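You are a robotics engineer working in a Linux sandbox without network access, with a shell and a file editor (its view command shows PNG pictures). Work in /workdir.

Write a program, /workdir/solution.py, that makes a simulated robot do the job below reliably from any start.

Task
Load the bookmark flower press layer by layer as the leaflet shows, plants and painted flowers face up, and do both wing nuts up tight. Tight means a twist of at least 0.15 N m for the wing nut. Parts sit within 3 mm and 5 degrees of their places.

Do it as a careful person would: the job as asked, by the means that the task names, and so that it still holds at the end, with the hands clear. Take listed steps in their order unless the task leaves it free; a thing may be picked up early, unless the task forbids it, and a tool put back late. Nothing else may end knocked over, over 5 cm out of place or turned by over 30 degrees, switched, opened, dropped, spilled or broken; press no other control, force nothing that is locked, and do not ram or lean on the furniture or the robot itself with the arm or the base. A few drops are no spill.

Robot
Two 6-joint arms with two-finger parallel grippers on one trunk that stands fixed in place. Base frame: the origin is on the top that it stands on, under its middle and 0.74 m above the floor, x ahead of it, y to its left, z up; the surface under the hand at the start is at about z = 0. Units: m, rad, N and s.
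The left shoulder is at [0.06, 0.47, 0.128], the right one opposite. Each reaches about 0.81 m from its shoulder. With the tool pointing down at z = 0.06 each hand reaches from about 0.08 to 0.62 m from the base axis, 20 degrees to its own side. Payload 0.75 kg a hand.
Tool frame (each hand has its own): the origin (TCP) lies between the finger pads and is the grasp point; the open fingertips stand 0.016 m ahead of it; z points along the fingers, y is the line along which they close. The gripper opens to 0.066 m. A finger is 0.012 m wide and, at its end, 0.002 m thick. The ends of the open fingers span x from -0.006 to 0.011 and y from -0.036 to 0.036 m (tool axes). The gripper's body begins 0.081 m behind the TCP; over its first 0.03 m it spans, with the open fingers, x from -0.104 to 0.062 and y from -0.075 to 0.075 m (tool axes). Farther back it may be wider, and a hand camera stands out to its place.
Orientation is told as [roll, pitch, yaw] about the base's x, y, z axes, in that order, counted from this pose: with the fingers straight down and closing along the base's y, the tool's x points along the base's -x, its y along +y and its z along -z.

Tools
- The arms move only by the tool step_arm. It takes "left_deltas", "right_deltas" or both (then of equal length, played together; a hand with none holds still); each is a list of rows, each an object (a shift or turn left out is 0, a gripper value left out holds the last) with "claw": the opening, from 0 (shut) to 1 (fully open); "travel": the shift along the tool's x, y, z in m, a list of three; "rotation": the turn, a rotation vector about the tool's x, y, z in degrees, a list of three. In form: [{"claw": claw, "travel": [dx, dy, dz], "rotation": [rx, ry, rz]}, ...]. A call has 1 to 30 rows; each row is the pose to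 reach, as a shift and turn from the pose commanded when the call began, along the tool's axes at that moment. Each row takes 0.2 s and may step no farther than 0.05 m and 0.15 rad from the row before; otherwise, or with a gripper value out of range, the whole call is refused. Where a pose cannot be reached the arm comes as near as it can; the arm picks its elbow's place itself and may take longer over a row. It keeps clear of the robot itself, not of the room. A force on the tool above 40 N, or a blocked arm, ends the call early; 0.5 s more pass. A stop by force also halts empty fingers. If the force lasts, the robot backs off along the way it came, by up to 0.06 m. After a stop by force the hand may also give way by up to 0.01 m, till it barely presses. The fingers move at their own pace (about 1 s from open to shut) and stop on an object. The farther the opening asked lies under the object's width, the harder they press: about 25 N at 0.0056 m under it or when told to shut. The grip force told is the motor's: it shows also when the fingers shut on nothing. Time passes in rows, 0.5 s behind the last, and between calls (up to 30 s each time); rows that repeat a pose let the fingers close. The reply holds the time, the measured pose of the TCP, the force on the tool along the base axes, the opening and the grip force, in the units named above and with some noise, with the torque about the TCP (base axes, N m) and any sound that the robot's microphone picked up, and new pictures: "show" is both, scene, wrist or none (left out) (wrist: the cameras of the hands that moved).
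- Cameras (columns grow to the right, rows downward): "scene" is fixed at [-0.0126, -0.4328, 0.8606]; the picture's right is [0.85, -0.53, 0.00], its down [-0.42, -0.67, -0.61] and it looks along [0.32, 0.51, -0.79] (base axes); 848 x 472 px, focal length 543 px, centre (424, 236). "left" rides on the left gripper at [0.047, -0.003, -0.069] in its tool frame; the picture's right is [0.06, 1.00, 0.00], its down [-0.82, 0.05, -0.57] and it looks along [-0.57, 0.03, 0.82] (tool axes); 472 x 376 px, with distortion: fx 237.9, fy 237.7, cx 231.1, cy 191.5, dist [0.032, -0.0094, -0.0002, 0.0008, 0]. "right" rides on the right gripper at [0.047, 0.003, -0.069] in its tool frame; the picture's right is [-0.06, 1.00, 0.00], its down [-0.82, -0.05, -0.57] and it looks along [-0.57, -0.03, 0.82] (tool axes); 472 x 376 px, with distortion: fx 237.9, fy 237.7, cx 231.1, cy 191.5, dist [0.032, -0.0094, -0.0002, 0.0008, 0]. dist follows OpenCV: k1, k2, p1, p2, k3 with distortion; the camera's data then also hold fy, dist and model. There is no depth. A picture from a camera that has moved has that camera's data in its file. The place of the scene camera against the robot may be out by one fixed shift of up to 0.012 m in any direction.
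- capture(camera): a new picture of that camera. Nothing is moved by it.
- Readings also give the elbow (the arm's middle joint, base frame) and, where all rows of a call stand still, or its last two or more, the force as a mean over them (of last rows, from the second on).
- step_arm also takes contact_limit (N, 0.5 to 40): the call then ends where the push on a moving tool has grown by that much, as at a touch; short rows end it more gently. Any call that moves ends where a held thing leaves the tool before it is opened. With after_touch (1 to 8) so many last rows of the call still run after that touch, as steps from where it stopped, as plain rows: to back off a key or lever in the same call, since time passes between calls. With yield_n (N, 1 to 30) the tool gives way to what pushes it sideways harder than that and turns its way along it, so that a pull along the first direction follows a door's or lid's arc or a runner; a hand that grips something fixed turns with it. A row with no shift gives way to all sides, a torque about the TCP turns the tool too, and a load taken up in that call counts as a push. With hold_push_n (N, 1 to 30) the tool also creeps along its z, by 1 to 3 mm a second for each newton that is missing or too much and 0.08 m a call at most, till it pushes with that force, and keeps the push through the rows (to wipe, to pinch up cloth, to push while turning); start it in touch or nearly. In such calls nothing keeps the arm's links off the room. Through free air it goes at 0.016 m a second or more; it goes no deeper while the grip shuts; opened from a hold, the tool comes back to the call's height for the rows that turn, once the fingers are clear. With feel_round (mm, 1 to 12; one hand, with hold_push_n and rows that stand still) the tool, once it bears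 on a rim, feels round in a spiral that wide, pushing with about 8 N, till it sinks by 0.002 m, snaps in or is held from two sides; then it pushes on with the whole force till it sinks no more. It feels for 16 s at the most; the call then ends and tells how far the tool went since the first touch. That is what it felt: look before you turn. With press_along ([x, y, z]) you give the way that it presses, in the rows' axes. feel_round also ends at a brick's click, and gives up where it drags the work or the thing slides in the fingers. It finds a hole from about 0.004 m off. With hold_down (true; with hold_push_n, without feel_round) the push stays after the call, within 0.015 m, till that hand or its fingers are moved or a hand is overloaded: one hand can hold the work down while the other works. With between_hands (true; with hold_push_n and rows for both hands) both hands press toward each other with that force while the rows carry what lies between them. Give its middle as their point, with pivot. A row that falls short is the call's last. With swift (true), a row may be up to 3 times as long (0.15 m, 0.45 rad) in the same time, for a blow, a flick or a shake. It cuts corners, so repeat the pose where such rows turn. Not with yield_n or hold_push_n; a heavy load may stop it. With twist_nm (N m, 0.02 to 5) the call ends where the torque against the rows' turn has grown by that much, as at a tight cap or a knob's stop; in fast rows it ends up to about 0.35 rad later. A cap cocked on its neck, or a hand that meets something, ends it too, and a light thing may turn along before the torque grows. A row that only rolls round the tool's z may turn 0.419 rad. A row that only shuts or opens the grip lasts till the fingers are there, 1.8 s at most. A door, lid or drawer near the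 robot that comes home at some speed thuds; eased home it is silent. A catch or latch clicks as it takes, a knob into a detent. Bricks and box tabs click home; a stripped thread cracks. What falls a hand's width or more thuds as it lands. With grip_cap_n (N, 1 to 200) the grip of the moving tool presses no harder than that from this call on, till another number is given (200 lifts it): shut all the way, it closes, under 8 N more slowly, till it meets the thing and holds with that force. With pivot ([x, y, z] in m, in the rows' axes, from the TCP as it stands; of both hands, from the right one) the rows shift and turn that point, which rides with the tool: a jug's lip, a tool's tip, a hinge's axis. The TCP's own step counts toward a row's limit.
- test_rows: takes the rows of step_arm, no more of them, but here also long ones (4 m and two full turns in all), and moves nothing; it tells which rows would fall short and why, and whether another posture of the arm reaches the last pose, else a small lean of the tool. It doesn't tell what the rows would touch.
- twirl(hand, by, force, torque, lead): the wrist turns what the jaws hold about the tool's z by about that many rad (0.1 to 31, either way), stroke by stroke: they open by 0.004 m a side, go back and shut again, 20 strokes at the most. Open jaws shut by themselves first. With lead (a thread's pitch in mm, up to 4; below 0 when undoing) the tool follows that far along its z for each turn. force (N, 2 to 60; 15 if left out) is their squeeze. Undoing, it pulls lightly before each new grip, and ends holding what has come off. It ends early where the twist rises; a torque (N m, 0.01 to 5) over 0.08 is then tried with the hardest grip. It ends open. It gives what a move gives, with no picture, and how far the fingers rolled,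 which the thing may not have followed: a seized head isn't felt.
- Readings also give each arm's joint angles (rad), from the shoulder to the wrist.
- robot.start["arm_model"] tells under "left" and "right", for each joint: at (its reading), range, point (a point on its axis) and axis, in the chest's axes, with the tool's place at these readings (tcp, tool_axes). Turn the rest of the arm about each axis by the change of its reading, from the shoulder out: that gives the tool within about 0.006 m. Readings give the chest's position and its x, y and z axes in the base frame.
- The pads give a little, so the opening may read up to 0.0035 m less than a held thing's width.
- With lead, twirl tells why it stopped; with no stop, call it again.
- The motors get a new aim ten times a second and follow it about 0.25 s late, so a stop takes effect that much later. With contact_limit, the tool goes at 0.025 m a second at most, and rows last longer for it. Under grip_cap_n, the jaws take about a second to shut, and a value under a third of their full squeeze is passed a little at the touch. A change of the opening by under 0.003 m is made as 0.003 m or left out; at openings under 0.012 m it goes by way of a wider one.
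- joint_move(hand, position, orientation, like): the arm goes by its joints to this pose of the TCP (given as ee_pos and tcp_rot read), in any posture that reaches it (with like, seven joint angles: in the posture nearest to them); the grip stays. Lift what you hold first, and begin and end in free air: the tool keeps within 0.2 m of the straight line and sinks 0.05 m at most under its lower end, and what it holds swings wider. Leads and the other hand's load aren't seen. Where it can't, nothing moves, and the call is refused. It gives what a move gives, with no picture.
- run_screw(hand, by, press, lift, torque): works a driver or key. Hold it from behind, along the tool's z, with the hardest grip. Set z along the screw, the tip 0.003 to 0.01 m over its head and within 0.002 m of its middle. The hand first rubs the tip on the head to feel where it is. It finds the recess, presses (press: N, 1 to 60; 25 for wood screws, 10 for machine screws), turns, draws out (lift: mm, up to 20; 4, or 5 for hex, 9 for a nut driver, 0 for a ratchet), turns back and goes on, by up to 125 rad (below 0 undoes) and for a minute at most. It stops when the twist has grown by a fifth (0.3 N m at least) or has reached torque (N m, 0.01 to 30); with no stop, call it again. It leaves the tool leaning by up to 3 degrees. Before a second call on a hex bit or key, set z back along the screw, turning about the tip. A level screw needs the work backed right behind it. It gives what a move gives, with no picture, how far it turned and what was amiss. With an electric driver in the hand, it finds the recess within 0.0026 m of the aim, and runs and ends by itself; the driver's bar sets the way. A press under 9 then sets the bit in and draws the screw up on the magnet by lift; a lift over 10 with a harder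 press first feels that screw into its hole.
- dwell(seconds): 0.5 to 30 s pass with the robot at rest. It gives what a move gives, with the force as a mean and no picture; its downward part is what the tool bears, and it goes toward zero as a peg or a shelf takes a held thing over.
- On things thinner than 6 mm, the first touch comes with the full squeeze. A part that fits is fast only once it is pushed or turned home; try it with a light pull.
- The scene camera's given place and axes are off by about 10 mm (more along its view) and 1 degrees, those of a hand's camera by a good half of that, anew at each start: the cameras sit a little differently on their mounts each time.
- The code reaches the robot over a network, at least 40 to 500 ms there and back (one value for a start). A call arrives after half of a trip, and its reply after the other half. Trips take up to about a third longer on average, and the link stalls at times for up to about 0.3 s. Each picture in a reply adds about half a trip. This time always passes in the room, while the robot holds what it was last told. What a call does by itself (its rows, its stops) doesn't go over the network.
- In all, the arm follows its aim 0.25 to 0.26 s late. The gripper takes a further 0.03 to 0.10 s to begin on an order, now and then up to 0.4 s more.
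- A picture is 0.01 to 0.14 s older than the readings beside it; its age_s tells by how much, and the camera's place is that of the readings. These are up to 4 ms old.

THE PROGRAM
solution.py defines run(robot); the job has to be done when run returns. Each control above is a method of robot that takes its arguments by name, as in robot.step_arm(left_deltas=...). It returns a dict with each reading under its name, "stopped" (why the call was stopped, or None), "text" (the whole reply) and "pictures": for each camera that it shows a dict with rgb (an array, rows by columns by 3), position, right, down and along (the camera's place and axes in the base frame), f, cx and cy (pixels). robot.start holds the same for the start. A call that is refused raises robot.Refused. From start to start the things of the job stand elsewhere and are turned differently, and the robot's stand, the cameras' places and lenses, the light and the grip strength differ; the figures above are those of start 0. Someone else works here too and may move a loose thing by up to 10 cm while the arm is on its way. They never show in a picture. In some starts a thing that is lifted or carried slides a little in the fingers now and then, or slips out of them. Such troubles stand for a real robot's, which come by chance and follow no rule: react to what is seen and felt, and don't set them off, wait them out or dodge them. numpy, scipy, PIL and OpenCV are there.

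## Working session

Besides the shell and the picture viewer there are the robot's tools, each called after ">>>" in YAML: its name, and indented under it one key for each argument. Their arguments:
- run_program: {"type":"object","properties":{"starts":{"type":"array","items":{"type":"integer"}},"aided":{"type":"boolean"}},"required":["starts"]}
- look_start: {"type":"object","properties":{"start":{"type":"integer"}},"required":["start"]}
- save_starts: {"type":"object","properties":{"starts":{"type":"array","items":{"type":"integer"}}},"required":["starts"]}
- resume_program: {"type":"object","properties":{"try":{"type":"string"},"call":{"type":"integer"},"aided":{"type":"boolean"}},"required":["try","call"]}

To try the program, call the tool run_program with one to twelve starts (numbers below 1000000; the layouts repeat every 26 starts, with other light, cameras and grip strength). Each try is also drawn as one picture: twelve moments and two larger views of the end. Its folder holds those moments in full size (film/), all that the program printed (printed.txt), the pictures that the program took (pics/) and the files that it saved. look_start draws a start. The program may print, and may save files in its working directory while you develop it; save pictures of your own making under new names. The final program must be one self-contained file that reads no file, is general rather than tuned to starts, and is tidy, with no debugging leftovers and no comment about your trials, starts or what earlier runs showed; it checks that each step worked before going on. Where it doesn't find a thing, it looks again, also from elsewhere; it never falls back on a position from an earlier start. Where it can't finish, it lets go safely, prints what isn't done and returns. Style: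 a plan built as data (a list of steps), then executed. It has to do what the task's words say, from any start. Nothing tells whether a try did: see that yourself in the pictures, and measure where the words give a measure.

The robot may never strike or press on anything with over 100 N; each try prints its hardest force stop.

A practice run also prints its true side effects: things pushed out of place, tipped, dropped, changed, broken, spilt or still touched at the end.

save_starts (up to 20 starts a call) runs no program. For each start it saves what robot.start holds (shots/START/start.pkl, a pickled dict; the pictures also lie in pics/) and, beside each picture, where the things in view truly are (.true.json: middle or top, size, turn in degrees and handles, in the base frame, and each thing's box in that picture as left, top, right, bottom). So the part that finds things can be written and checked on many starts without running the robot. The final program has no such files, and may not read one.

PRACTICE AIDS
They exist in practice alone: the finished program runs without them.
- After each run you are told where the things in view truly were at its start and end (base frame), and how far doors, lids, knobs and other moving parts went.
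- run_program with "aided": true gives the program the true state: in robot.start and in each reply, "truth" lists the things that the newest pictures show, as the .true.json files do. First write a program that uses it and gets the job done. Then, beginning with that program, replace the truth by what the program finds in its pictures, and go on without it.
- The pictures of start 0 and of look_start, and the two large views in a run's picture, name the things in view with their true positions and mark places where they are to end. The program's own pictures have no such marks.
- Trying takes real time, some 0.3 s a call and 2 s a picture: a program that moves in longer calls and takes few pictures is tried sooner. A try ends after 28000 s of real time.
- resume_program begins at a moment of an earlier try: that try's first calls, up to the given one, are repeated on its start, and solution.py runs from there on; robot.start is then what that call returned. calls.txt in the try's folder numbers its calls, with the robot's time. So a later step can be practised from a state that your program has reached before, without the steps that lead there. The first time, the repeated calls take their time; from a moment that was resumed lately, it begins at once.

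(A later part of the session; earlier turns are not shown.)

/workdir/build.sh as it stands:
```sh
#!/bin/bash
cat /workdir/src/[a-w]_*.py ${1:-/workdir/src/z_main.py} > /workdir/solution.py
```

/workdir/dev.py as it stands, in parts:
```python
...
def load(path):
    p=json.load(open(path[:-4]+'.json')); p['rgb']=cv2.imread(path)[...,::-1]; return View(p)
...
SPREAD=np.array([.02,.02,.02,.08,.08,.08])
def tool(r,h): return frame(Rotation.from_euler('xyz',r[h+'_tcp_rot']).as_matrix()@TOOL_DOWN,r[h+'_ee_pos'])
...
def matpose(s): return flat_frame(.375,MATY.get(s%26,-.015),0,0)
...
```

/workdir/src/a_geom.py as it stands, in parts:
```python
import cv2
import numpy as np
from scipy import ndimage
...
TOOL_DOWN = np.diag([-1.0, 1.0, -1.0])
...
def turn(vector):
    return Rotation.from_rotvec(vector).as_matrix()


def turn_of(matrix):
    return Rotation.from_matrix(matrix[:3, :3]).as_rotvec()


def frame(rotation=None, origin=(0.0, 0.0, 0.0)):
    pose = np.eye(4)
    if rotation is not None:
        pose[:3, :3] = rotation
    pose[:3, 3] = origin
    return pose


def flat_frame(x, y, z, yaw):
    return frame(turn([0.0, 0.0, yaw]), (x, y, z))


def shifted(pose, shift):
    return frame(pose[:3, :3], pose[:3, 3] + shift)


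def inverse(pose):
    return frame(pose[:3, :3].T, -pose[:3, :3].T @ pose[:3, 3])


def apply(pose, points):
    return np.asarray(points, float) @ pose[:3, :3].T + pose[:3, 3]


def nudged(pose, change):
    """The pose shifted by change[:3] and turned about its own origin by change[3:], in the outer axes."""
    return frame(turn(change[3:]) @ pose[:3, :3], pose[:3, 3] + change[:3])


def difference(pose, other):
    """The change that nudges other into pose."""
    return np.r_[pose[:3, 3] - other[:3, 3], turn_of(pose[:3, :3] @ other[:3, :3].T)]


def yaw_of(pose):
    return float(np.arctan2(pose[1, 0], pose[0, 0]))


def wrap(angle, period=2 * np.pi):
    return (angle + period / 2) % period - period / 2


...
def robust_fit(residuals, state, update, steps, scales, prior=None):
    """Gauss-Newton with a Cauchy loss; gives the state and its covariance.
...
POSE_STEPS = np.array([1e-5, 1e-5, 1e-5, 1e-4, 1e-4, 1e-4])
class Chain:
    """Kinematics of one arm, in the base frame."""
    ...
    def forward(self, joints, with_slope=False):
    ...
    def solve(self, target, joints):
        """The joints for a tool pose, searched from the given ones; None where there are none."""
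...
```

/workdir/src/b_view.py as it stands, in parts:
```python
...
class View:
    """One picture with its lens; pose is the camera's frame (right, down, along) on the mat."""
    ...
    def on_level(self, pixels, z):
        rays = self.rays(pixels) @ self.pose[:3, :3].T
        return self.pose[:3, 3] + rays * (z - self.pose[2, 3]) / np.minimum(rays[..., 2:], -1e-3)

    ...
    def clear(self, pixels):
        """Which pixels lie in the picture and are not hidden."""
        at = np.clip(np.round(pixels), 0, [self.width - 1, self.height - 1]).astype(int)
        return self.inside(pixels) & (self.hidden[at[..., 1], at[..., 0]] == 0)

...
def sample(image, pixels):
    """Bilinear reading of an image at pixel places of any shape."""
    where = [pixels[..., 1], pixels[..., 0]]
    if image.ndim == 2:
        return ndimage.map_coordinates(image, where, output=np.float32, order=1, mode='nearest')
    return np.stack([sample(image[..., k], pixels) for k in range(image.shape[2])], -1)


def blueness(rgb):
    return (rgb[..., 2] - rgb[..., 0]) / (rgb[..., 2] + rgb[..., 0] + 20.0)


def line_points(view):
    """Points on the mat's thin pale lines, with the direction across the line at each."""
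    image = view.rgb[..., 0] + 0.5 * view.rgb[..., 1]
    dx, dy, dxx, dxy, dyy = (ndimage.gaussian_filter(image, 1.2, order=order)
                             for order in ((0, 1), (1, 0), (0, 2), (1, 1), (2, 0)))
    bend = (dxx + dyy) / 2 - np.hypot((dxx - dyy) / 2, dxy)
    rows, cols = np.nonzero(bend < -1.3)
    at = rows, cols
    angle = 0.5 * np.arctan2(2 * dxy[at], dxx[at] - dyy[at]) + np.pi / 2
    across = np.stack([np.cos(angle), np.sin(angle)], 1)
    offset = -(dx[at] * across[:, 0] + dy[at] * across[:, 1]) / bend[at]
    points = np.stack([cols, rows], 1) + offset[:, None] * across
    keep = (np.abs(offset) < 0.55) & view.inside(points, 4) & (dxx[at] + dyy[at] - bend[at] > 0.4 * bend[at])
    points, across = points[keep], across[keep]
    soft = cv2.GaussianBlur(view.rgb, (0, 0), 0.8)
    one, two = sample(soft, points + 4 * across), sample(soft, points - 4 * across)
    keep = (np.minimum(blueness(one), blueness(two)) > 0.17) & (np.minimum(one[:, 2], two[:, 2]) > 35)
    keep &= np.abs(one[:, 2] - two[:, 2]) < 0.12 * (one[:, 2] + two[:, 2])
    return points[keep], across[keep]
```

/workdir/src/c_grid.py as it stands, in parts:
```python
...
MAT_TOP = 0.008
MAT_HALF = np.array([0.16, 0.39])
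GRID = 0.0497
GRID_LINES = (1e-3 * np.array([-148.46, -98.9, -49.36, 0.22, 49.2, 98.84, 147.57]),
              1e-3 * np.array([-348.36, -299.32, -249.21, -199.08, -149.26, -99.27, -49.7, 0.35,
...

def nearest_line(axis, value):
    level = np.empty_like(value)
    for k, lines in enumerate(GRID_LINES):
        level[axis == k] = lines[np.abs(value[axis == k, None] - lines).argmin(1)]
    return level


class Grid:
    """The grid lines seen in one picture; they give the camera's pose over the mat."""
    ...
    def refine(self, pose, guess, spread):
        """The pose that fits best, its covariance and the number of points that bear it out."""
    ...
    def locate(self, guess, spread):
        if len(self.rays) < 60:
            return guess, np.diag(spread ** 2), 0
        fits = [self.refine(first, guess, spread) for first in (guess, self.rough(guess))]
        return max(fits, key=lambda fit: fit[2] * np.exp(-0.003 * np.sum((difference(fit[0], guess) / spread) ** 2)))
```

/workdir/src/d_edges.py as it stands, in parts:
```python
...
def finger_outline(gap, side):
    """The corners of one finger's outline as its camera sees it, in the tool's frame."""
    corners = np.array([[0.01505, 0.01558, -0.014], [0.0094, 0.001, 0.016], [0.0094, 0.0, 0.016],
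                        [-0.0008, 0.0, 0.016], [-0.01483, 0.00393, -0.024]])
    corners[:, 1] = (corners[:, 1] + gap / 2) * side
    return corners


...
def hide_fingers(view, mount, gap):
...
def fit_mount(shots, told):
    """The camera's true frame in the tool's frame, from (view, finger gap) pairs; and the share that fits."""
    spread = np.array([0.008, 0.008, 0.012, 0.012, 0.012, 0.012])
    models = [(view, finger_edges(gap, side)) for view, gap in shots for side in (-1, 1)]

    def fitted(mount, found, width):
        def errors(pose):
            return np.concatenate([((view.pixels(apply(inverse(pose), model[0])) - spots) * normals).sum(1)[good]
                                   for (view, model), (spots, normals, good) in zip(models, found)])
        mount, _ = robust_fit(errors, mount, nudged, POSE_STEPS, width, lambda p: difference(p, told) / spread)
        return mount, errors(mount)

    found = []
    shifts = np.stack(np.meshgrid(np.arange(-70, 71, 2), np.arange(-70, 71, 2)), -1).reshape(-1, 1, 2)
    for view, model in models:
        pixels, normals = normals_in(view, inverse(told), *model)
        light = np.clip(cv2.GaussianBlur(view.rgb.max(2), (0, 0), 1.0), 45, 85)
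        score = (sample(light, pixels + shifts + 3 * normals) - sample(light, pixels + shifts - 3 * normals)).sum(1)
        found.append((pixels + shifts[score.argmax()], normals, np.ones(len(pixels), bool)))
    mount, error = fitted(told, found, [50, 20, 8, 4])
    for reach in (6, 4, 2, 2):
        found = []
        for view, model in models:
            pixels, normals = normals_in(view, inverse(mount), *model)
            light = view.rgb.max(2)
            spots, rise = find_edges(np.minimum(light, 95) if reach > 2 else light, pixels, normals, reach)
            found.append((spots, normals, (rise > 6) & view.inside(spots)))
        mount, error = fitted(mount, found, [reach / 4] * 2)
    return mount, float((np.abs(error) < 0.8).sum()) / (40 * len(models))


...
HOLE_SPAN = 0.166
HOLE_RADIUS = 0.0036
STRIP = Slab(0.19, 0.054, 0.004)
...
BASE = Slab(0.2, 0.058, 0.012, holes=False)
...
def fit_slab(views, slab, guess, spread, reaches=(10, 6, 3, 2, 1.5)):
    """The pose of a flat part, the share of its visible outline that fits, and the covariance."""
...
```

```bash
cd /workdir; python3 - <<'E'
s=open('src/c_grid.py').read()
a=s.index("GRID_LINES = ("); b=s.index("\n\ndef nearest_line")
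s=s[:a]+"""GRID_LINES = (1e-3 * np.array([-148.36, -98.83, -49.32, 0.22, 49.15, 98.74, 147.4]),
              1e-3 * np.array([-348.0, -299.03, -249.02, -198.92, -149.14, -99.19, -49.65, 0.35,
                               49.58, 99.13, 149.1, 198.87, 248.96, 298.27, 348.29]))
"""+s[b:]
open('src/c_grid.py','w').write(s)
E
sed -i 's/HOLE_RADIUS = 0.0036/HOLE_RADIUS = 0.0038/' src/d_edges.py
cat > t6.py <<'E'
from dev import *
from scipy.optimize import least_squares
np.set_printoptions(precision=1,suppress=True,linewidth=200)
for s in (1,3,4):
  M=matpose(s)
  st,log=pickle.load(open('runs/005_start%s/log.pkl'%s,'rb'))
  chest=frame(np.array(st['chest axes']).T,st['chest position'])
  for hand in ('right','left'):
    ch=Chain(st['arm_model'][hand],chest); D=[]
    v0=View(st['pictures'][hand]); X0=fit_mount([(v0,.066)],inverse(tool(st,hand))@v0.told)[0]
    for h,tag,qc,r in [(hand,'pose',0,st)]+log:
        if h!=hand or tag not in('roll','pose','still'): continue
        T=tool(r,h); q=ch.solve(T,np.array(r[h+'_joint angles'])[Chain.JOINTS])
        v=View(r['pictures'][h]); hide_fingers(v,X0,.066); p,c,n=Grid(v).locate(inverse(M)@T@X0,SPREAD)
        qt=ch.solve(M@p@inverse(X0),q); 
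        if s==3 and tag=='pose': print(hand,tag,'q',q*10,'dq',((qt-q)*1e3),n)
        D.append((q,M@p))
    for mode in (0,1,2):
      def res(x):
        X=nudged(X0,x[6:12]); e=[]; W=nudged(np.eye(4),x[18:24]*(mode==2))
        for q,p in D:
            e.append(difference(W@ch.forward(q+x[:6]-(mode==1)*x[12:18]*ch.forward(q,True)[1][2])@X,p)*[1,1,1,.15,.15,.15])
        return np.r_[np.ravel(e)*1e3,x[6:12]/[.001,.001,.001,.01,.01,.01]*.3,x[12:]*3]
      f=least_squares(res,np.zeros(24),x_scale=1e-2)
      print(s,hand,mode,'rms %.2f max %.2f'%(f.fun[:-18].std(),np.abs(f.fun[:-18]).max()),(f.x*1e3)[:12],(f.x*1e3)[6+6*mode:12+6*mode] if mode else '')
E
python3 t6.py
```

```text
1 right 0 rms 0.20 max 0.68 [ -1.5   7.3  -8.4  -3.   14.1 -46.2  -1.2   0.2   0.1   1.3   5.9  -1.6] 
1 right 1 rms 0.18 max 0.55 [ -1.3  10.4 -13.9  -3.3  13.8 -46.   -1.2   0.2   0.1   1.1   6.   -1.6] [  0.   -6.8  18.8  20.7 -56.4   0. ]
1 right 2 rms 0.11 max 0.29 [ -0.7   6.6  -5.2  -0.1  13.4 -45.5  -1.2   0.1  -0.1   0.9   5.6  -1.3] [ 1.6 -0.3 -1.  -0.8 -3.9  0.7]
1 left 0 rms 6.96 max 35.79 [ 36.2   0.4  -4.4  -7.1 -33.3  51.7   9.3  -0.9   1.2  -6.2  14.4   2.1] 
1 left 1 rms 6.87 max 35.32 [ 39.6  -8.9   7.6 -12.5 -31.   54.3  10.3  -0.8   2.7  -2.5  16.4   1.5] [  -0.    21.1  -60.8  385.  -410.3   -4. ]
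1 left 2 rms 4.55 max 18.52 [ -19.1 -196.8   51.     1.9  -13.2   -3.7    7.3   -1.2  -23.3    3.1   15.6    4.1] [ -9.8 -13.4 -83.  101.1  68.9   0.6]
right pose q [ 9.7  6.4  6.4  0.  18.8  9.6] dq [ -5.3  15.6 -25.7  -4.8  28.8 -63.1] 1337
right pose q [ 8.1 -0.2 21.4 -0.  10.5 -7.5] dq [ -5.1  12.6 -15.4  -3.4  24.7 -63.3] 1085
right pose q [  5.1   4.1  15.2  -0.   12.3 -10.6] dq [ -1.   14.2 -22.1  -4.4  31.7 -57.7] 1024
right pose q [ 9.2  5.2 13.   1.9 11.1 -7.2] dq [ -4.2  14.1 -22.8  -2.9  33.3 -61.4] 1001
right pose q [ 13.1   1.9  19.7  -8.3   9.9 -13.5] dq [ -6.6   8.7  -9.   -4.3  21.5 -61.6] 1332
3 right 0 rms 0.29 max 1.13 [ -5.1   9.5 -14.7  -4.   26.  -62.7  -1.    0.    0.5  -2.2  -0.    0.1] 
3 right 1 rms 0.28 max 1.15 [ -5.   12.8 -15.3  -4.3  26.4 -62.4  -0.9   0.1   0.5  -2.3  -0.2  -0.2] [ 0.  -6.6  0.2 18.6  6.7 -0. ]
3 right 2 rms 0.08 max 0.22 [ -1.4   0.2  -4.7  -3.6  23.5 -58.7  -0.8  -0.2   0.2  -2.8  -0.9   0.9] [ 2.4 -0.1 -1.7 -3.1  0.7  1.1]
left pose q [ 8.6 -0.6 14.2  0.  18.   8.5] dq [-35.6  -0.2  -2.3  53.5  15.9  12.1] 1228
left pose q [ 8.1 -0.2 21.4 -0.  10.5 -7.6] dq [-25.8   6.2  -9.4  46.   22.6  18.2] 1112
left pose q [  5.    4.1  15.2  -0.   12.3 -10.6] dq [-20.2   9.7 -17.3  44.5  28.7  24.6] 897
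left pose q [ 9.2  5.2 12.9  2.  11.3 -7.3] dq [-22.    5.8 -15.1  48.   31.1  23.5] 1216
left pose q [ 13.1   1.9  19.7  -8.3   9.9 -13.4] dq [-22.1  -2.7   1.6  41.8  14.4  29.7] 1548
3 left 0 rms 0.40 max 1.29 [-24.3  -2.5  -2.5  46.1  18.5  19.7  -1.5   0.4   0.5   4.4   4.2  -1.6] 
3 left 1 rms 0.39 max 1.24 [-24.6  -3.5  -5.5  46.3  18.8  19.6  -1.6   0.4   0.6   4.3   4.2  -1.4] [ -0.    1.8  10.6 -10.3  65.8   0.4]
3 left 2 rms 0.11 max 0.51 [-15.1  -4.3  -2.   43.   17.9  30.5  -1.2   0.3   0.4   4.4   4.1  -1.1] [ 2.   2.1  0.7 -0.9  4.2 -0.8]
4 right 0 rms 0.48 max 1.96 [-15.9   5.2 -13.7  16.   29.3 -65.7  -1.4  -0.2   0.8  -3.9   4.7   1. ] 
4 right 1 rms 0.44 max 2.02 [-16.1   0.8   6.9  15.9  31.3 -65.7  -1.5  -0.2   1.   -3.6   4.2   0.9] [ -0.   10.6 -76.3   3.2 158.9   0. ]
4 right 2 rms 0.09 max 0.23 [ -6.4  -9.6   2.3   9.5  23.9 -53.8  -1.1  -0.3   0.2  -4.3   3.7   1.5] [ 3.1  0.1  0.3 -0.2  8.2  1.5]
4 left 0 rms 0.51 max 2.16 [ 19.6  -6.8  14.2 -23.7 -32.5 -31.6  -0.7   0.3  -0.6   0.9   0.3  -1.2] 
4 left 1 rms 0.50 max 2.18 [ 19.6 -14.9  18.5 -23.7 -32.7 -31.8  -0.7   0.3  -0.4   1.2   0.7  -1.3] [ -0.   17.2 -14.3  12.  -13.6   0.1]
4 left 2 rms 0.16 max 0.52 [ 11.2   4.2  -1.1 -21.5 -30.3 -41.2  -1.   -0.    0.2   0.7   1.8   0.2] [-4.4  0.1  0.9  0.6 -0.5  2.1]
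```

```bash
cd /workdir; python3 - <<'E'
s=open('src/d_edges.py').read()
s=s.replace("""[[0.01505, 0.01558, -0.014], [0.0094, 0.001, 0.016], [0.0094, 0.0, 0.016],
                        [-0.0008, 0.0, 0.016], [-0.01483, 0.00393, -0.024]]""","""[[0.01395, 0.01558, -0.014], [0.0083, 0.001, 0.016], [0.0083, 0.0, 0.016],
                        [-0.0019, 0.0, 0.016], [-0.01593, 0.00393, -0.024]]""")
s=s.replace('''"""The camera's true frame in the tool's frame, from (view, finger gap) pairs; and the share that fits."""''','''"""The camera's true frame in the tool's, from (view, finger gap) pairs; its covariance; the share that fits."""''')
s=s.replace("""        mount, _ = robust_fit(errors, mount, nudged, POSE_STEPS, width, lambda p: difference(p, told) / spread)
        return mount, errors(mount)""","""        mount, cover = robust_fit(errors, mount, nudged, POSE_STEPS, width, lambda p: difference(p, told) / spread)
        return mount, cover, errors(mount)""")
s=s.replace("mount, error = fitted(","mount, cover, error = fitted(").replace("return mount, float((np.abs(error)","return mount, cover, float((np.abs(error)")
open('src/d_edges.py','w').write(s)
s=open('src/a_geom.py').read()
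s=s.replace("import cv2\n","import itertools\nimport os\nimport pickle\n\nimport cv2\n")
open('src/a_geom.py','w').write(s)
s=open('src/c_grid.py').read()
s+='''
    def first_fix(self, told):
        """The camera's pose over the mat from a rough pose over the table; the mat's rim tells which lines show."""
        if len(self.rays) < 200:
            return None
        level = (self.planes @ told[:3, :3].T)
        heading = np.angle(np.exp(4j * np.arctan2(level[:, 1], level[:, 0])).sum()) / 4
        square = flat_frame(0, 0, 0, -heading) @ told
        pose = self.rough(shifted(square, np.r_[-np.median(self.spots(square), 0), 0]))
        view = self.view
        pixels = np.stack(np.meshgrid(np.arange(4, view.width, 5), np.arange(4, view.height, 5)), -1).reshape(-1, 2)
        pixels = pixels[view.clear(pixels)]
        view.pose = pose
        spots = view.on_level(pixels, MAT_TOP)[:, :2]
        colours = sample(view.rgb, pixels)
        near = np.linalg.norm(spots - pose[:2, 3], axis=1) < 0.6
        mat, table = spots[near & is_mat(colours)], spots[near & is_table(colours)]
        shifts = GRID * np.array(list(itertools.product(range(-5, 6), range(-9, 10))))
        scores = np.array([(np.abs(mat + shift) < MAT_HALF).all(1).sum()
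                           - (np.abs(table + shift) < MAT_HALF).all(1).sum() for shift in shifts])
        best, second = np.argsort(-scores)[:2]
        if scores[best] - scores[second] < 20:
            return None
        pose = shifted(pose, np.r_[shifts[best], 0])
        pose, _, count = self.refine(pose, pose, np.array([0.01] * 3 + [0.03] * 3))
        return pose if count > 200 else None
'''
open('src/c_grid.py','w').write(s)
s=open('src/b_view.py').read()
s=s.replace('''def line_points(''','''def is_mat(rgb):
    return (blueness(rgb) > 0.2) & (rgb[..., 2] > 1.1 * rgb[..., 1]) & (rgb[..., 1] > 1.15 * rgb[..., 0])


def is_table(rgb):
    return (rgb[..., 1] > 1.07 * rgb[..., 0]) & (rgb[..., 1] > 1.0 * rgb[..., 2]) & (rgb[..., 2] > 0.75 * rgb[..., 1])


def line_points(''')
open('src/b_view.py','w').write(s)
E
cat > src/h_arm.py <<'E'


# ---------------------------------------------------------------- the arms

class Trouble(Exception):
    """A step did not work out; the message says how."""


FULL_GAP = 0.066
TIP = 0.016


def tool_at(origin, heading, lean=0.0):
    """A tool pose with the fingers down and its camera looking toward heading; lean tips the fingers that way."""
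    return frame(turn([0, 0, heading]) @ turn([0, -lean, 0]) @ TOOL_DOWN, origin)


class Arm:
    """One arm, moved in the mat's frame.

    Every picture of the grid refines a filter over the arm's place against the mat, the offsets of its
    joints and the seat of its camera, so that the readings give the true pose between pictures.
    """

    DRAG = np.array([0.003, 0.012, 0.005, 0.002, 0.003, 0.004])
    SCATTER = np.array([0.001, 0.002, 0.0015, 0.0025, 0.003, 0.002])
    SAG = np.array([0.0, -0.017, -0.007, 0.0, 0.0, 0.0])

    def __init__(self, rig, hand):
        start = rig.robot.start
        self.rig, self.hand = rig, hand
        self.side = 1 if hand == 'left' else -1
        self.chain = Chain(start['arm_model'][hand], frame(np.array(start['chest axes']).T, start['chest position']))
        self.place = np.eye(4)
        self.offsets = np.zeros(6)
        self.mount = None
        self.cover = None
        self.sag = self.SAG.copy()
        self.read(start)
        self.aim = self.joints + self.sag
        self.looked_from = self.joints

    def read(self, reply):
        self.told = frame(Rotation.from_euler('xyz', reply[self.hand + '_tcp_rot']).as_matrix() @ TOOL_DOWN,
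                          reply[self.hand + '_ee_pos'])
        rough = np.array(reply[self.hand + '_joint angles'])[Chain.JOINTS]
        fine = self.chain.solve(self.told, rough)
        self.joints = fine if fine is not None and np.abs(fine - rough).max() < 0.012 else rough
        self.gap = reply[self.hand + '_finger_gap']
        self.force = np.array(reply[self.hand + '_contact_force'])

    def pose_at(self, joints):
        return self.place @ self.chain.forward(joints + self.offsets)

    @property
    def pose(self):
        return self.pose_at(self.joints)

    def joints_for(self, target, near=None):
        """The readings at which the tool truly is at target; None where it can't be."""
        local = inverse(self.place) @ target
        if near is None:
            out = local[:2, 3] - self.chain.points[0, :2]
            swing = np.arctan2(out[1], out[0]) * self.chain.axes[0, 2]
            near = np.array([swing, 0.2, 1.5, 0.0, 1.4, 0.0])
        joints = self.chain.solve(local, near + self.offsets)
        return None if joints is None else joints - self.offsets

    def slack(self, target):
        """How far (rad) the joints stay from their ends and from a stretched elbow at target."""
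        joints = self.joints_for(target)
        if joints is None:
            return -1.0
        joints[5] = wrap(joints[5])
        room = np.minimum(joints - self.chain.limits[:, 0], self.chain.limits[:, 1] - joints)
        return float(min(room.min(), joints[2] - 0.35, joints[4] - 0.25, 1.9 - abs(joints[3])))

    # ------------------------------------------------------------ seeing

    def picture(self, reply=None):
        if reply is None:
            reply = self.rig.call('capture', camera=self.hand)
        return View(reply['pictures'][self.hand])

    def calibrate(self, view):
        """Seats the camera by the fingertips and the arm by the mat; tells whether both were made out."""
        mount, mount_cover, share = fit_mount([(view, self.gap)], inverse(self.told) @ view.told)
        if share < 0.7:
            return False
        hide_fingers(view, mount, self.gap)
        camera = Grid(view).first_fix(self.told @ mount)
        if camera is None:
            return False
        place = camera @ inverse(self.told @ mount)
        self.mount = mount
        self.place = flat_frame(0, 0, 0, yaw_of(place))
        self.place[:2, 3] = camera[:2, 3] - (self.place @ self.told @ mount)[:2, 3]
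        self.cover = np.diag(np.square([0.03, 0.03, 0.002, 0.005, 0.005, 0.06,
                                        0.025, 0.015, 0.015, 0.035, 0.03, 0.05] + [0.0] * 6))
        self.cover[12:, 12:] = mount_cover
        self._absorb(camera, np.diag(np.square([0.002] * 3 + [0.005] * 3)))
        return True

    def _changed(self, change):
        return nudged(self.place, change[:6]), self.offsets + change[6:12], nudged(self.mount, change[12:])

    def _camera(self):
        """Where the filter puts the camera, and how that depends on the filter's state."""
        camera = self.pose @ self.mount
        columns = []
        for change in 1e-5 * np.eye(18):
            place, offsets, mount = self._changed(change)
            columns.append(difference(place @ self.chain.forward(self.joints + offsets) @ mount, camera) / 1e-5)
        return camera, np.array(columns).T

    def _absorb(self, seen, noise):
        cover = self.cover
        change = np.zeros(18)
        for _ in range(3):
            camera, slope = self._camera()
            gain = cover @ slope.T @ np.linalg.inv(slope @ cover @ slope.T + noise)
            step = gain @ (difference(seen, camera) + slope @ change) - change
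            self.place, self.offsets, self.mount = self._changed(step)
            change += step
        self.cover = (np.eye(18) - gain @ slope) @ cover

    def look(self, reply=None):
        """A new picture, with the camera's true pose."""
        view = self.picture(reply)
        hide_fingers(view, self.mount, self.gap)
        drift = 0.0004 + 0.001 * min(np.abs(self.joints - self.looked_from).max(), 1.0)
        self.looked_from = self.joints
        self.cover[6:12, 6:12] += drift ** 2 * np.eye(6)
        guess, slope = self._camera()
        doubt = slope @ self.cover @ slope.T
        seen, cover, count = Grid(view).locate(guess, 2 * np.sqrt(np.diag(doubt)) + ([0.003] * 3 + [0.012] * 3))
        noise = 0.5 * cover + np.diag(np.square([0.0001] * 3 + [0.0005] * 3))
        surprise = difference(seen, guess)
        odd = surprise @ np.linalg.solve(doubt + noise, surprise)
        view.on_grid = count >= 150 and np.linalg.norm(surprise[:3]) < 0.022
        if view.on_grid:
            if odd > 30:
                self.cover[6:12, 6:12] += drift ** 2 * min(odd / 6, 100) * np.eye(6)
            self._absorb(seen, noise)
        view.pose = self.pose @ self.mount
        view.tool = self.pose
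        trace('look', self.hand, 'n', count, 'surprise', surprise * 1e3, 'odd %.0f' % odd, 'tool', view.tool[:3, 3] * 1e3, view=view)
        return view

    # ------------------------------------------------------------ moving

    def send(self, aims, claw=None, show=False, **options):
        """Plays rows of joint aims; raises Trouble where the arm is stopped or falls short."""
        reply = None
        for first in range(0, len(aims), 30):
            origin = inverse(self.chain.forward(self.aim))
            rows = []
            for aim in aims[first:first + 30]:
                step = origin @ self.chain.forward(aim)
                rows.append({'travel': step[:3, 3].tolist(), 'rotation': np.degrees(turn_of(step)).tolist()})
                if claw is not None:
                    rows[-1]['claw'] = float(np.clip(claw / FULL_GAP, 0.0, 1.0))
            last = first + 30 >= len(aims)
            reply = self.rig.call('step_arm', show='wrist' if show and last else 'none',
                                  **{self.hand + '_deltas': rows}, **options)
            self.aim = np.array(aims[first:first + 30][-1])
            short = [key for key in reply if 'out of reach' in key]
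            if reply['stopped'] or short:
                self.aim = self.joints + self.sag
                raise Trouble(f"the {self.hand} arm stopped: {reply['stopped'] or reply[short[0]]}")
        return reply

    def path(self, targets, pace):
        """Readings along straight lines through the targets, a row apart."""
        joints, pose, rows = self.joints, self.pose, []
        for target in targets:
            goal = self.joints_for(target)
            if goal is not None:
                goal[5] = wrap(goal[5])
            if goal is None or abs(goal[5]) > self.chain.limits[5, 1] - 0.02:
                raise Trouble(f'the {self.hand} arm cannot reach {np.round(target[:3, 3], 3)}')
            swept = [self.pose_at(joints + (goal - joints) * k / 8) for k in range(9)]
            turned = max(np.linalg.norm(difference(a, b)[3:]) for a, b in zip(swept, swept[1:])) * 8
            count = int(np.ceil(max(np.linalg.norm(target[:3, 3] - pose[:3, 3]) / pace, turned / 0.115, 1)))
            for share in np.arange(1, count + 1) / count:
                between = joints + (goal - joints) * share
                on_line = frame(self.pose_at(between)[:3, :3], pose[:3, 3] + (target - pose)[:3, 3] * share)
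                exact = self.joints_for(on_line, between)
                rows.append(between if exact is None else exact)
            joints, pose = goal, target
        return rows

    def follow(self, rows, hold=1, **options):
        """Leads the joints through these readings, with their friction made up for."""
        before, aims = self.joints, []
        reached, lead = before, np.clip(self.aim - before - self.sag, -self.DRAG, self.DRAG)
        way = np.zeros(6)
        for joints in rows:
            moving = np.abs(joints - reached) > 0.5 * self.SCATTER
            way = np.where(moving, np.sign(joints - reached), way)
            lead = np.where(moving, way * self.DRAG, lead)
            reached = np.where(moving, joints, reached)
            aims.append(reached + self.sag + lead)
        reply = self.send(aims + aims[-1:] * hold, **options)
        slid = (self.joints - before) * way > 2 * self.SCATTER
        self.sag += 0.4 * slid * np.clip(self.aim - self.joints - lead - self.sag, -0.01, 0.01)
        return reply

    def go(self, *targets, pace=0.035, **options):
        return self.follow(self.path(targets, pace), **options)

    def go_and_look(self, *targets, **options):
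        return self.look(self.go(*targets, show=True, hold=2, **options))

    def grip(self, gap, **options):
        return self.send([self.aim] * 3, claw=gap, **options)

    def misfit(self, joints, target, points, limits):
        """The errors of points riding with the tool, and of its lean, each over its limit."""
        pose = self.pose_at(joints)
        errors = (apply(pose, points) - apply(target, points)) / [limits[0], limits[0], limits[1]]
        return errors, difference(pose, target)[3:] / limits[2]

    def settle(self, target, points=((0, 0, TIP),), limits=(0.0006, 0.0015, 0.03), tries=14):
        """Nudges the sticky joints till the points are within the limits (sideways, in height, lean)."""
        boost, asked = np.zeros(6), np.zeros(6)
        for attempt in range(tries + 1):
            errors, lean = self.misfit(self.joints, target, points, limits)
            worst = max(np.linalg.norm(errors[:, :2], axis=1).max(), np.abs(errors[:, 2]).max(), np.abs(lean).max())
            if worst <= 1.0 or attempt == tries:
                trace('settle', attempt, 'worst %.2f' % worst)
                return worst <= 1.0
            error = np.r_[errors.ravel(), lean]
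            slope = np.array([np.concatenate(self.misfit(self.joints + step, target, points, limits), None) - error
                              for step in 1e-5 * np.eye(6)]).T / 1e-5
            best, change = np.inf, None
            for chosen in map(np.array, itertools.product((False, True), repeat=6)):
                if chosen.any():
                    step = np.linalg.lstsq(slope[:, chosen], -error, rcond=None)[0]
                    cost = np.sum((error + slope[:, chosen] @ step) ** 2)
                    cost += np.sum((slope * self.SCATTER)[:, chosen] ** 2)
                    if cost < best:
                        best, change = cost, np.zeros(6)
                        change[chosen] = step
            way, before = np.sign(change), self.joints
            boost = np.where(way == asked, boost, 0.0)
            aim = np.where(way == 0, self.aim, before + change + self.sag + way * (self.DRAG + boost))
            self.send([(self.aim + aim) / 2, aim])
            moved = (self.joints - before) * way
            boost = np.where(moved < 0.4 * np.abs(change), boost + 0.8 * self.SCATTER + 0.3 * np.abs(change), 0.0)
            asked = way
            slid = moved > self.SCATTER
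            self.sag += 0.3 * slid * np.clip(self.aim - self.joints - way * self.DRAG - self.sag, -0.01, 0.01)

    def reset_to(self, told):
        """Goes by the joints to a pose as the readings give it, after which the aim is known exactly."""
        angles = Rotation.from_matrix(told[:3, :3] @ TOOL_DOWN).as_euler('xyz')
        like = np.insert(self.chain.solve(told, self.joints), 2, 0.0)
        self.rig.call('joint_move', hand=self.hand, position=told[:3, 3].tolist(), orientation=angles.tolist(),
                      like=like.tolist())
        aim = self.chain.solve(told, self.joints)
        self.aim = self.joints + self.sag if aim is None else aim


class Rig:
    """The robot with both its arms."""

    def __init__(self, robot):
        self.robot = robot
        self.arms = {hand: Arm(self, hand) for hand in ('left', 'right')}

    def call(self, control, **arguments):
        try:
            reply = getattr(self.robot, control)(**arguments)
        except self.robot.Refused as refusal:
            raise Trouble(f'{control} was refused: {refusal}') from refusal
        for arm in self.arms.values():
            if arm.hand + '_ee_pos' in reply:
                arm.read(reply)
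        record(control, arguments, reply)
        return reply
E
cat > src/w_debug.py <<'E'


DEBUG = {'calls': 0, 'log': None, 'views': 0, 'time': 0}


def trace(*words, view=None):
    if DEBUG.get('offline'):
        return
    if DEBUG['log'] is None:
        DEBUG['log'] = open('trace.txt', 'w', buffering=1)
        os.makedirs('views', exist_ok=True)
    text = ' '.join(np.array2string(w, precision=1 if np.abs(w).max() > 0.9 else 3, suppress_small=True, max_line_width=300)
                    if isinstance(w, np.ndarray) and w.size else str(w) for w in words)
    if view is not None:
        DEBUG['views'] += 1
        view.number = DEBUG['views']
        state = dict(view.__dict__, rgb=view.rgb.astype(np.uint8), hidden=np.packbits(view.hidden))
        pickle.dump(state, open('views/%03d.pkl' % DEBUG['views'], 'wb'))
        text = 'v%d ' % DEBUG['views'] + text
    DEBUG['log'].write('c%d t%.0f %s\n' % (DEBUG['calls'], DEBUG['time'], text))


def record(control, arguments, reply):
    DEBUG['calls'] += 1
    DEBUG['time'] = reply.get('time', 0)
    if 'truth' in reply:
        DEBUG['truth'] = reply['truth']
    plain = ('_ee_pos', '_tcp_rot', '_contact_force', '_torque', '_finger_gap', '_grip_force', '_joint angles', '_elbow',
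             'chest ', 'time:', 'joints allow', 'pictures', '_mean force', 'truth')
    extra = [line for line in reply['text'].split('\n') if line and not any(p in line[:30] for p in plain)]
    if extra or reply['stopped']:
        trace('NOTE', control, reply['stopped'], extra)
E
cat >> dev.py <<'E'
DEBUG['offline']=True
def vload(run,n):
    s=pickle.load(open(f'{run}/views/{n:03d}.pkl','rb')); v=View.__new__(View); v.__dict__.update(s)
    v.rgb=v.rgb.astype(np.float32); v.hidden=np.unpackbits(v.hidden)[:v.height*v.width].reshape(v.height,v.width).copy(); return v
def lastrun(s=None): return sorted(glob.glob('/workdir/runs/*_start%s'%('*' if s is None else s)))[-1]
E
cat > exp/e4.py <<'E'

def show_truth(*names):
    for t in DEBUG.get('truth',[]):
        if any(n in t['name'] for n in names): trace('   TRUTH',t['name'],t['centre'],t.get('yaw'),t.get('tilt'))
def run(robot):
    rig=Rig(robot)
    for arm in rig.arms.values():
        arm.reset_to(tool_at((.24,.27*arm.side,.22),0,-.3))
    for arm in rig.arms.values():
        r=rig.call('capture',camera=arm.hand); trace(list(r))
        ok=arm.calibrate(arm.picture(r)); trace(arm.hand,ok,inverse(arm.place)[:3,3]*1e3)
        arm.look(r)
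    arm=rig.arms['right']; H=np.pi/2
    v=arm.go_and_look(tool_at((-.015,-.15,.12),H))
    base,sh,_=fit_slab([v],BASE,flat_frame(-.015,0,.02,H),np.array([.01,.01,1e-4,1e-4,1e-4,.1])); trace('base',base[:3,3]*1e3,np.degrees(yaw_of(base)),sh)
    for x in (.09,-.005,-.1):
        v=arm.go_and_look(tool_at((x,-.315,.1),H),claw=.066)
        P,sh,_=fit_slab([v],STRIP,flat_frame(x,-.255,.021,H),np.array([.01,.01,1e-4,1e-4,1e-4,.1])); trace('strip',P[:3,3]*1e3,np.degrees(yaw_of(P)),sh)
        g=tool_at(apply(P,[-.062,0,-.009+TIP]),yaw_of(P))
        arm.go_and_look(shifted(g,[0,0,.02])); arm.settle(shifted(g,[0,0,.02]),limits=(.001,.003,.03))
        arm.go(g,pace=.008); arm.settle(g,limits=(.001,.001,.03))
        arm.look()
        r=arm.grip(0,grip_cap_n=12); trace('gap',arm.gap,r['right_grip_force'])
        held=inverse(arm.pose)@P
        for k in range(2):
            v=arm.look() if k==0 else arm.go_and_look(shifted(g,[0,0,.075]),pace=.015)
            Q,sh,c=fit_slab([v],STRIP,v.tool@held,np.array([.004,.004,.003,.03,.05,.03])); d=difference(Q,v.tool@held); trace('held',d*1e3,sh,np.sqrt(np.diag(c))*1e3); held=inverse(v.tool)@Q
        for h in (.062,.054):
            want=shifted(base,[0,0,h+.004])
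            v=arm.go_and_look(want@inverse(held),pace=.025)
            Q,sh,c=fit_slab([v],STRIP,v.tool@held,np.array([.004,.004,.003,.03,.05,.03])); d=difference(Q,v.tool@held); trace('held',d*1e3,sh); held=inverse(v.tool)@Q
            arm.settle(want@inverse(held),apply(held,STRIP.holes),(.0005,.0015,.03))
        for h in (.054,.04,.025,.012+{.09:0,-.005:.004,-.1:.008}[x]):
            want=shifted(base,[0,0,h])
            v=arm.go_and_look(want@inverse(held),pace=.003)
            Q,sh,c=fit_slab([v],STRIP,v.tool@held,np.array([.004,.004,.003,.03,.05,.03])); d=difference(Q,v.tool@held); trace('held',d*1e3,sh,'holes',(apply(Q,STRIP.holes)-apply(want,STRIP.holes)).ravel()*1e3,arm.force)
        arm.grip(.066); arm.look()
        v=arm.go_and_look(shifted(arm.pose,[0,0,.07]),tool_at((-.015,-.15,.12),H),pace=.02)
        show_truth('press','card','pansy','blotter')
E
./build.sh exp/e4.py
```

```text
(no output)
```

>>> run_program:
  starts: [3]
  aided: true

```text
start 3: the program crashed; ended at 61 s after 34 calls; force stops 0; side effects: press card1 is still touched; picture: runs/007_start3/film.png
truly, at the start (base frame, m): corrugated card middle [0.275, 0.24, 0.019], turned -90.0 degrees; pansy sheet middle [0.37, -0.27, 0.019], turned -90.0 degrees; pink blotter middle [0.465, 0.24, 0.019], turned -90.0 degrees; corrugated card middle [0.465, -0.27, 0.019], turned -90.0 degrees; fern sheet middle [0.37, 0.24, 0.019], turned -90.0 degrees; pink blotter middle [0.275, -0.27, 0.019], turned -90.0 degrees; painted top board middle [0.47, -0.015, 0.014], turned -90.0 degrees; washer middle [0.26, 0.01, 0.018], turned -90.0 degrees; washer middle [0.26, -0.04, 0.018], turned -90.0 degrees; wing nut middle [0.222, 0.057, 0.013], turned 99.0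 degrees; wing nut middle [0.222, -0.113, 0.015], turned -17.0 degrees; press base middle [0.36, -0.015, 0.038], turned -90.0 degrees; blue project board middle [0.375, -0.015, 0.009], turned -90.0 degrees; leaflet middle [0.635, -0.015, 0.133], turned -90.0 degrees
truly, at the end (base frame, m): corrugated card middle [0.275, 0.24, 0.019], turned -90.0 degrees; pansy sheet middle [0.37, -0.27, 0.019], turned -90.0 degrees; pink blotter middle [0.465, 0.24, 0.019], turned -90.0 degrees; corrugated card middle [0.364, -0.011, 0.062], turned -92.0 degrees; fern sheet middle [0.37, 0.24, 0.019], turned -90.0 degrees; pink blotter middle [0.275, -0.27, 0.019], turned -90.0 degrees; painted top board middle [0.47, -0.015, 0.014], turned -90.0 degrees; washer middle [0.26, 0.01, 0.018], turned -90.0 degrees; washer middle [0.26, -0.04, 0.018], turned -90.0 degrees; wing nut middle [0.222, 0.057, 0.013], turned 99.0 degrees; wing nut middle [0.224, -0.114, 0.015], turned -17.0 degrees; press base middle [0.357, -0.015, 0.038], turned -92.0 degrees; blue project board middle [0.375, -0.015, 0.009], turned -90.0 degrees; leaflet middle [0.635, -0.015, 0.133], turned -90.0 degrees
Traceback (most recent call last):
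  File "solution.py", line 874, in run
    v=arm.go_and_look(want@inverse(held),pace=.003)
  File "solution.py", line 739, in go_and_look
    return self.look(self.go(*targets, show=True, hold=2, **options))
                     ~~~~~~~^^^^^^^^^^^^^^^^^^^^^^^^^^^^^^^^^^^^^^^^
  File "solution.py", line 736, in go
    return self.follow(self.path(targets, pace), **options)
           ~~~~~~~~~~~^^^^^^^^^^^^^^^^^^^^^^^^^^^^^^^^^^^^^
  File "solution.py", line 730, in follow
    reply = self.send(aims + aims[-1:] * hold, **options)
  File "solution.py", line 696, in send
    raise Trouble(f"the {self.hand} arm stopped: {reply['stopped'] or reply[short[0]]}")
<run_path>.Trouble: the right arm stopped: stopped in row 10 (right hand): the held thing left the tool; the commanded pose is now the measured one
```

```bash
cd /workdir; cut -c1-210 $(ls -d runs/*_start3 | tail -1)/trace.txt | head -75
```

```text
c3 t0 NOTE capture None ['taken']
c3 t0 ['stopped', 'text', 'taken', 'truth', 'pictures']
c3 t0 left True [355.1 -24.   -0.2]
c3 t0 v1 look left n 783 surprise [-0.5  0.7 -0.1 -2.5 -1.1 -0.2] odd 0 tool [-136.   284.7  217.7]
c4 t0 NOTE capture None ['taken']
c4 t0 ['stopped', 'text', 'taken', 'truth', 'pictures']
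c4 t0 right True [387.2 -18.4   0.1]
c4 t0 v2 look right n 987 surprise [ 0.013  0.242  0.071 -0.568  0.381 -0.152] odd 0 tool [-132.8 -257.   215.2]
c5 t10 v3 look right n 1895 surprise [  6.9  -4.7   1.5 -20.8   0.1   0.5] odd 5 tool [  -8.4 -156.2  119.5]
c5 t10 base [-15.    2.2  20. ] 89.96047735154356 0.95
c6 t13 v4 look right n 1102 surprise [ 0.8 -0.   0.4 -1.4  2.6 -1.1] odd 5 tool [  89.8 -317.4   99.9]
c6 t13 strip [  90.  -254.9   21. ] 90.02995995318912 0.9875
c7 t15 v5 look right n 859 surprise [-0.2  0.1  0.1 -1.4  0.5  1.9] odd 4 tool [  90.4 -316.8   48.4]
c7 t15 settle 0 worst 0.47
c11 t21 settle 3 worst 0.40
c12 t0 NOTE capture None ['taken']
c12 t0 v6 look right n 820 surprise [ 0.111  0.144  0.128  0.291  0.275 -0.828] odd 2 tool [  90.  -316.6   27.7]
c13 t23 gap 0.0534 11.0
c14 t0 NOTE capture None ['taken']
c14 t0 v7 look right n 765 surprise [0.1 0.  0.  0.2 0.2 1.2] odd 2 tool [  90.4 -316.2   27.8]
c14 t0 held [ 0.3  0.2 -0.4  2.5 -2.   2.2] 0.8866666666666667 [0.1 0.1 0.1 1.6 9.8 1. ]
c15 t27 v8 look right n 625 surprise [-0.1 -0.1 -0.1  0.6  0.7 -1.4] odd 2 tool [  88.7 -316.9  101.8]
c15 t27 held [ 0.  -0.1  0.   1.1  1.4  0. ] 0.9066666666666666 [ 0.1  0.1  0.1  1.7 10.2  1. ]
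c16 t31 v9 look right n 1238 surprise [ 0.1  0.3 -0.4 -0.5 -1.3 -1.1] odd 3 tool [-17.8 -58.9  91. ]
c16 t31 held [ 0.   0.5 -0.  -1.6  4.   0.2] 0.8733333333333333
c25 t44 settle 9 worst 0.80
c26 t45 v10 look right n 1177 surprise [ 0.2 -0.4  0.   1.7 -1.5  0.9] odd 8 tool [-14.1 -59.   86.5]
c26 t45 held [-0.  -0.2  0.   0.6 -3.8 -0.2] 0.86
c31 t52 settle 5 worst 0.75
c32 t54 v11 look right n 1187 surprise [0.1 0.1 0.2 1.3 1.2 0.3] odd 3 tool [-14.5 -59.1  81. ]
c32 t54 held [ 0.  -0.  -0.  -0.3  2.7 -0.1] 0.8666666666666667 holes [ 0.766  0.32  -0.36   0.441  0.32  -0.253] [-0.3  0.4  3.7]
c33 t56 v12 look right n 1138 surprise [ 0.064  0.024  0.359 -0.281  0.039 -0.23 ] odd 2 tool [-13.6 -58.4  76.1]
c33 t56 held [-0.1 -0.7  1.6 -8.6  6.1  1.5] 0.8590604026845637 holes [ 1.6  0.5 10.8  1.4  0.5 11.3] [ 3.6  4.5 14.8]
c34 t60 NOTE step_arm stopped in row 10 (right hand): the held thing left the tool; the commanded pose is now the measured one ['stopped in row 10 (right hand): the held thing left the tool; the commanded pose 
```

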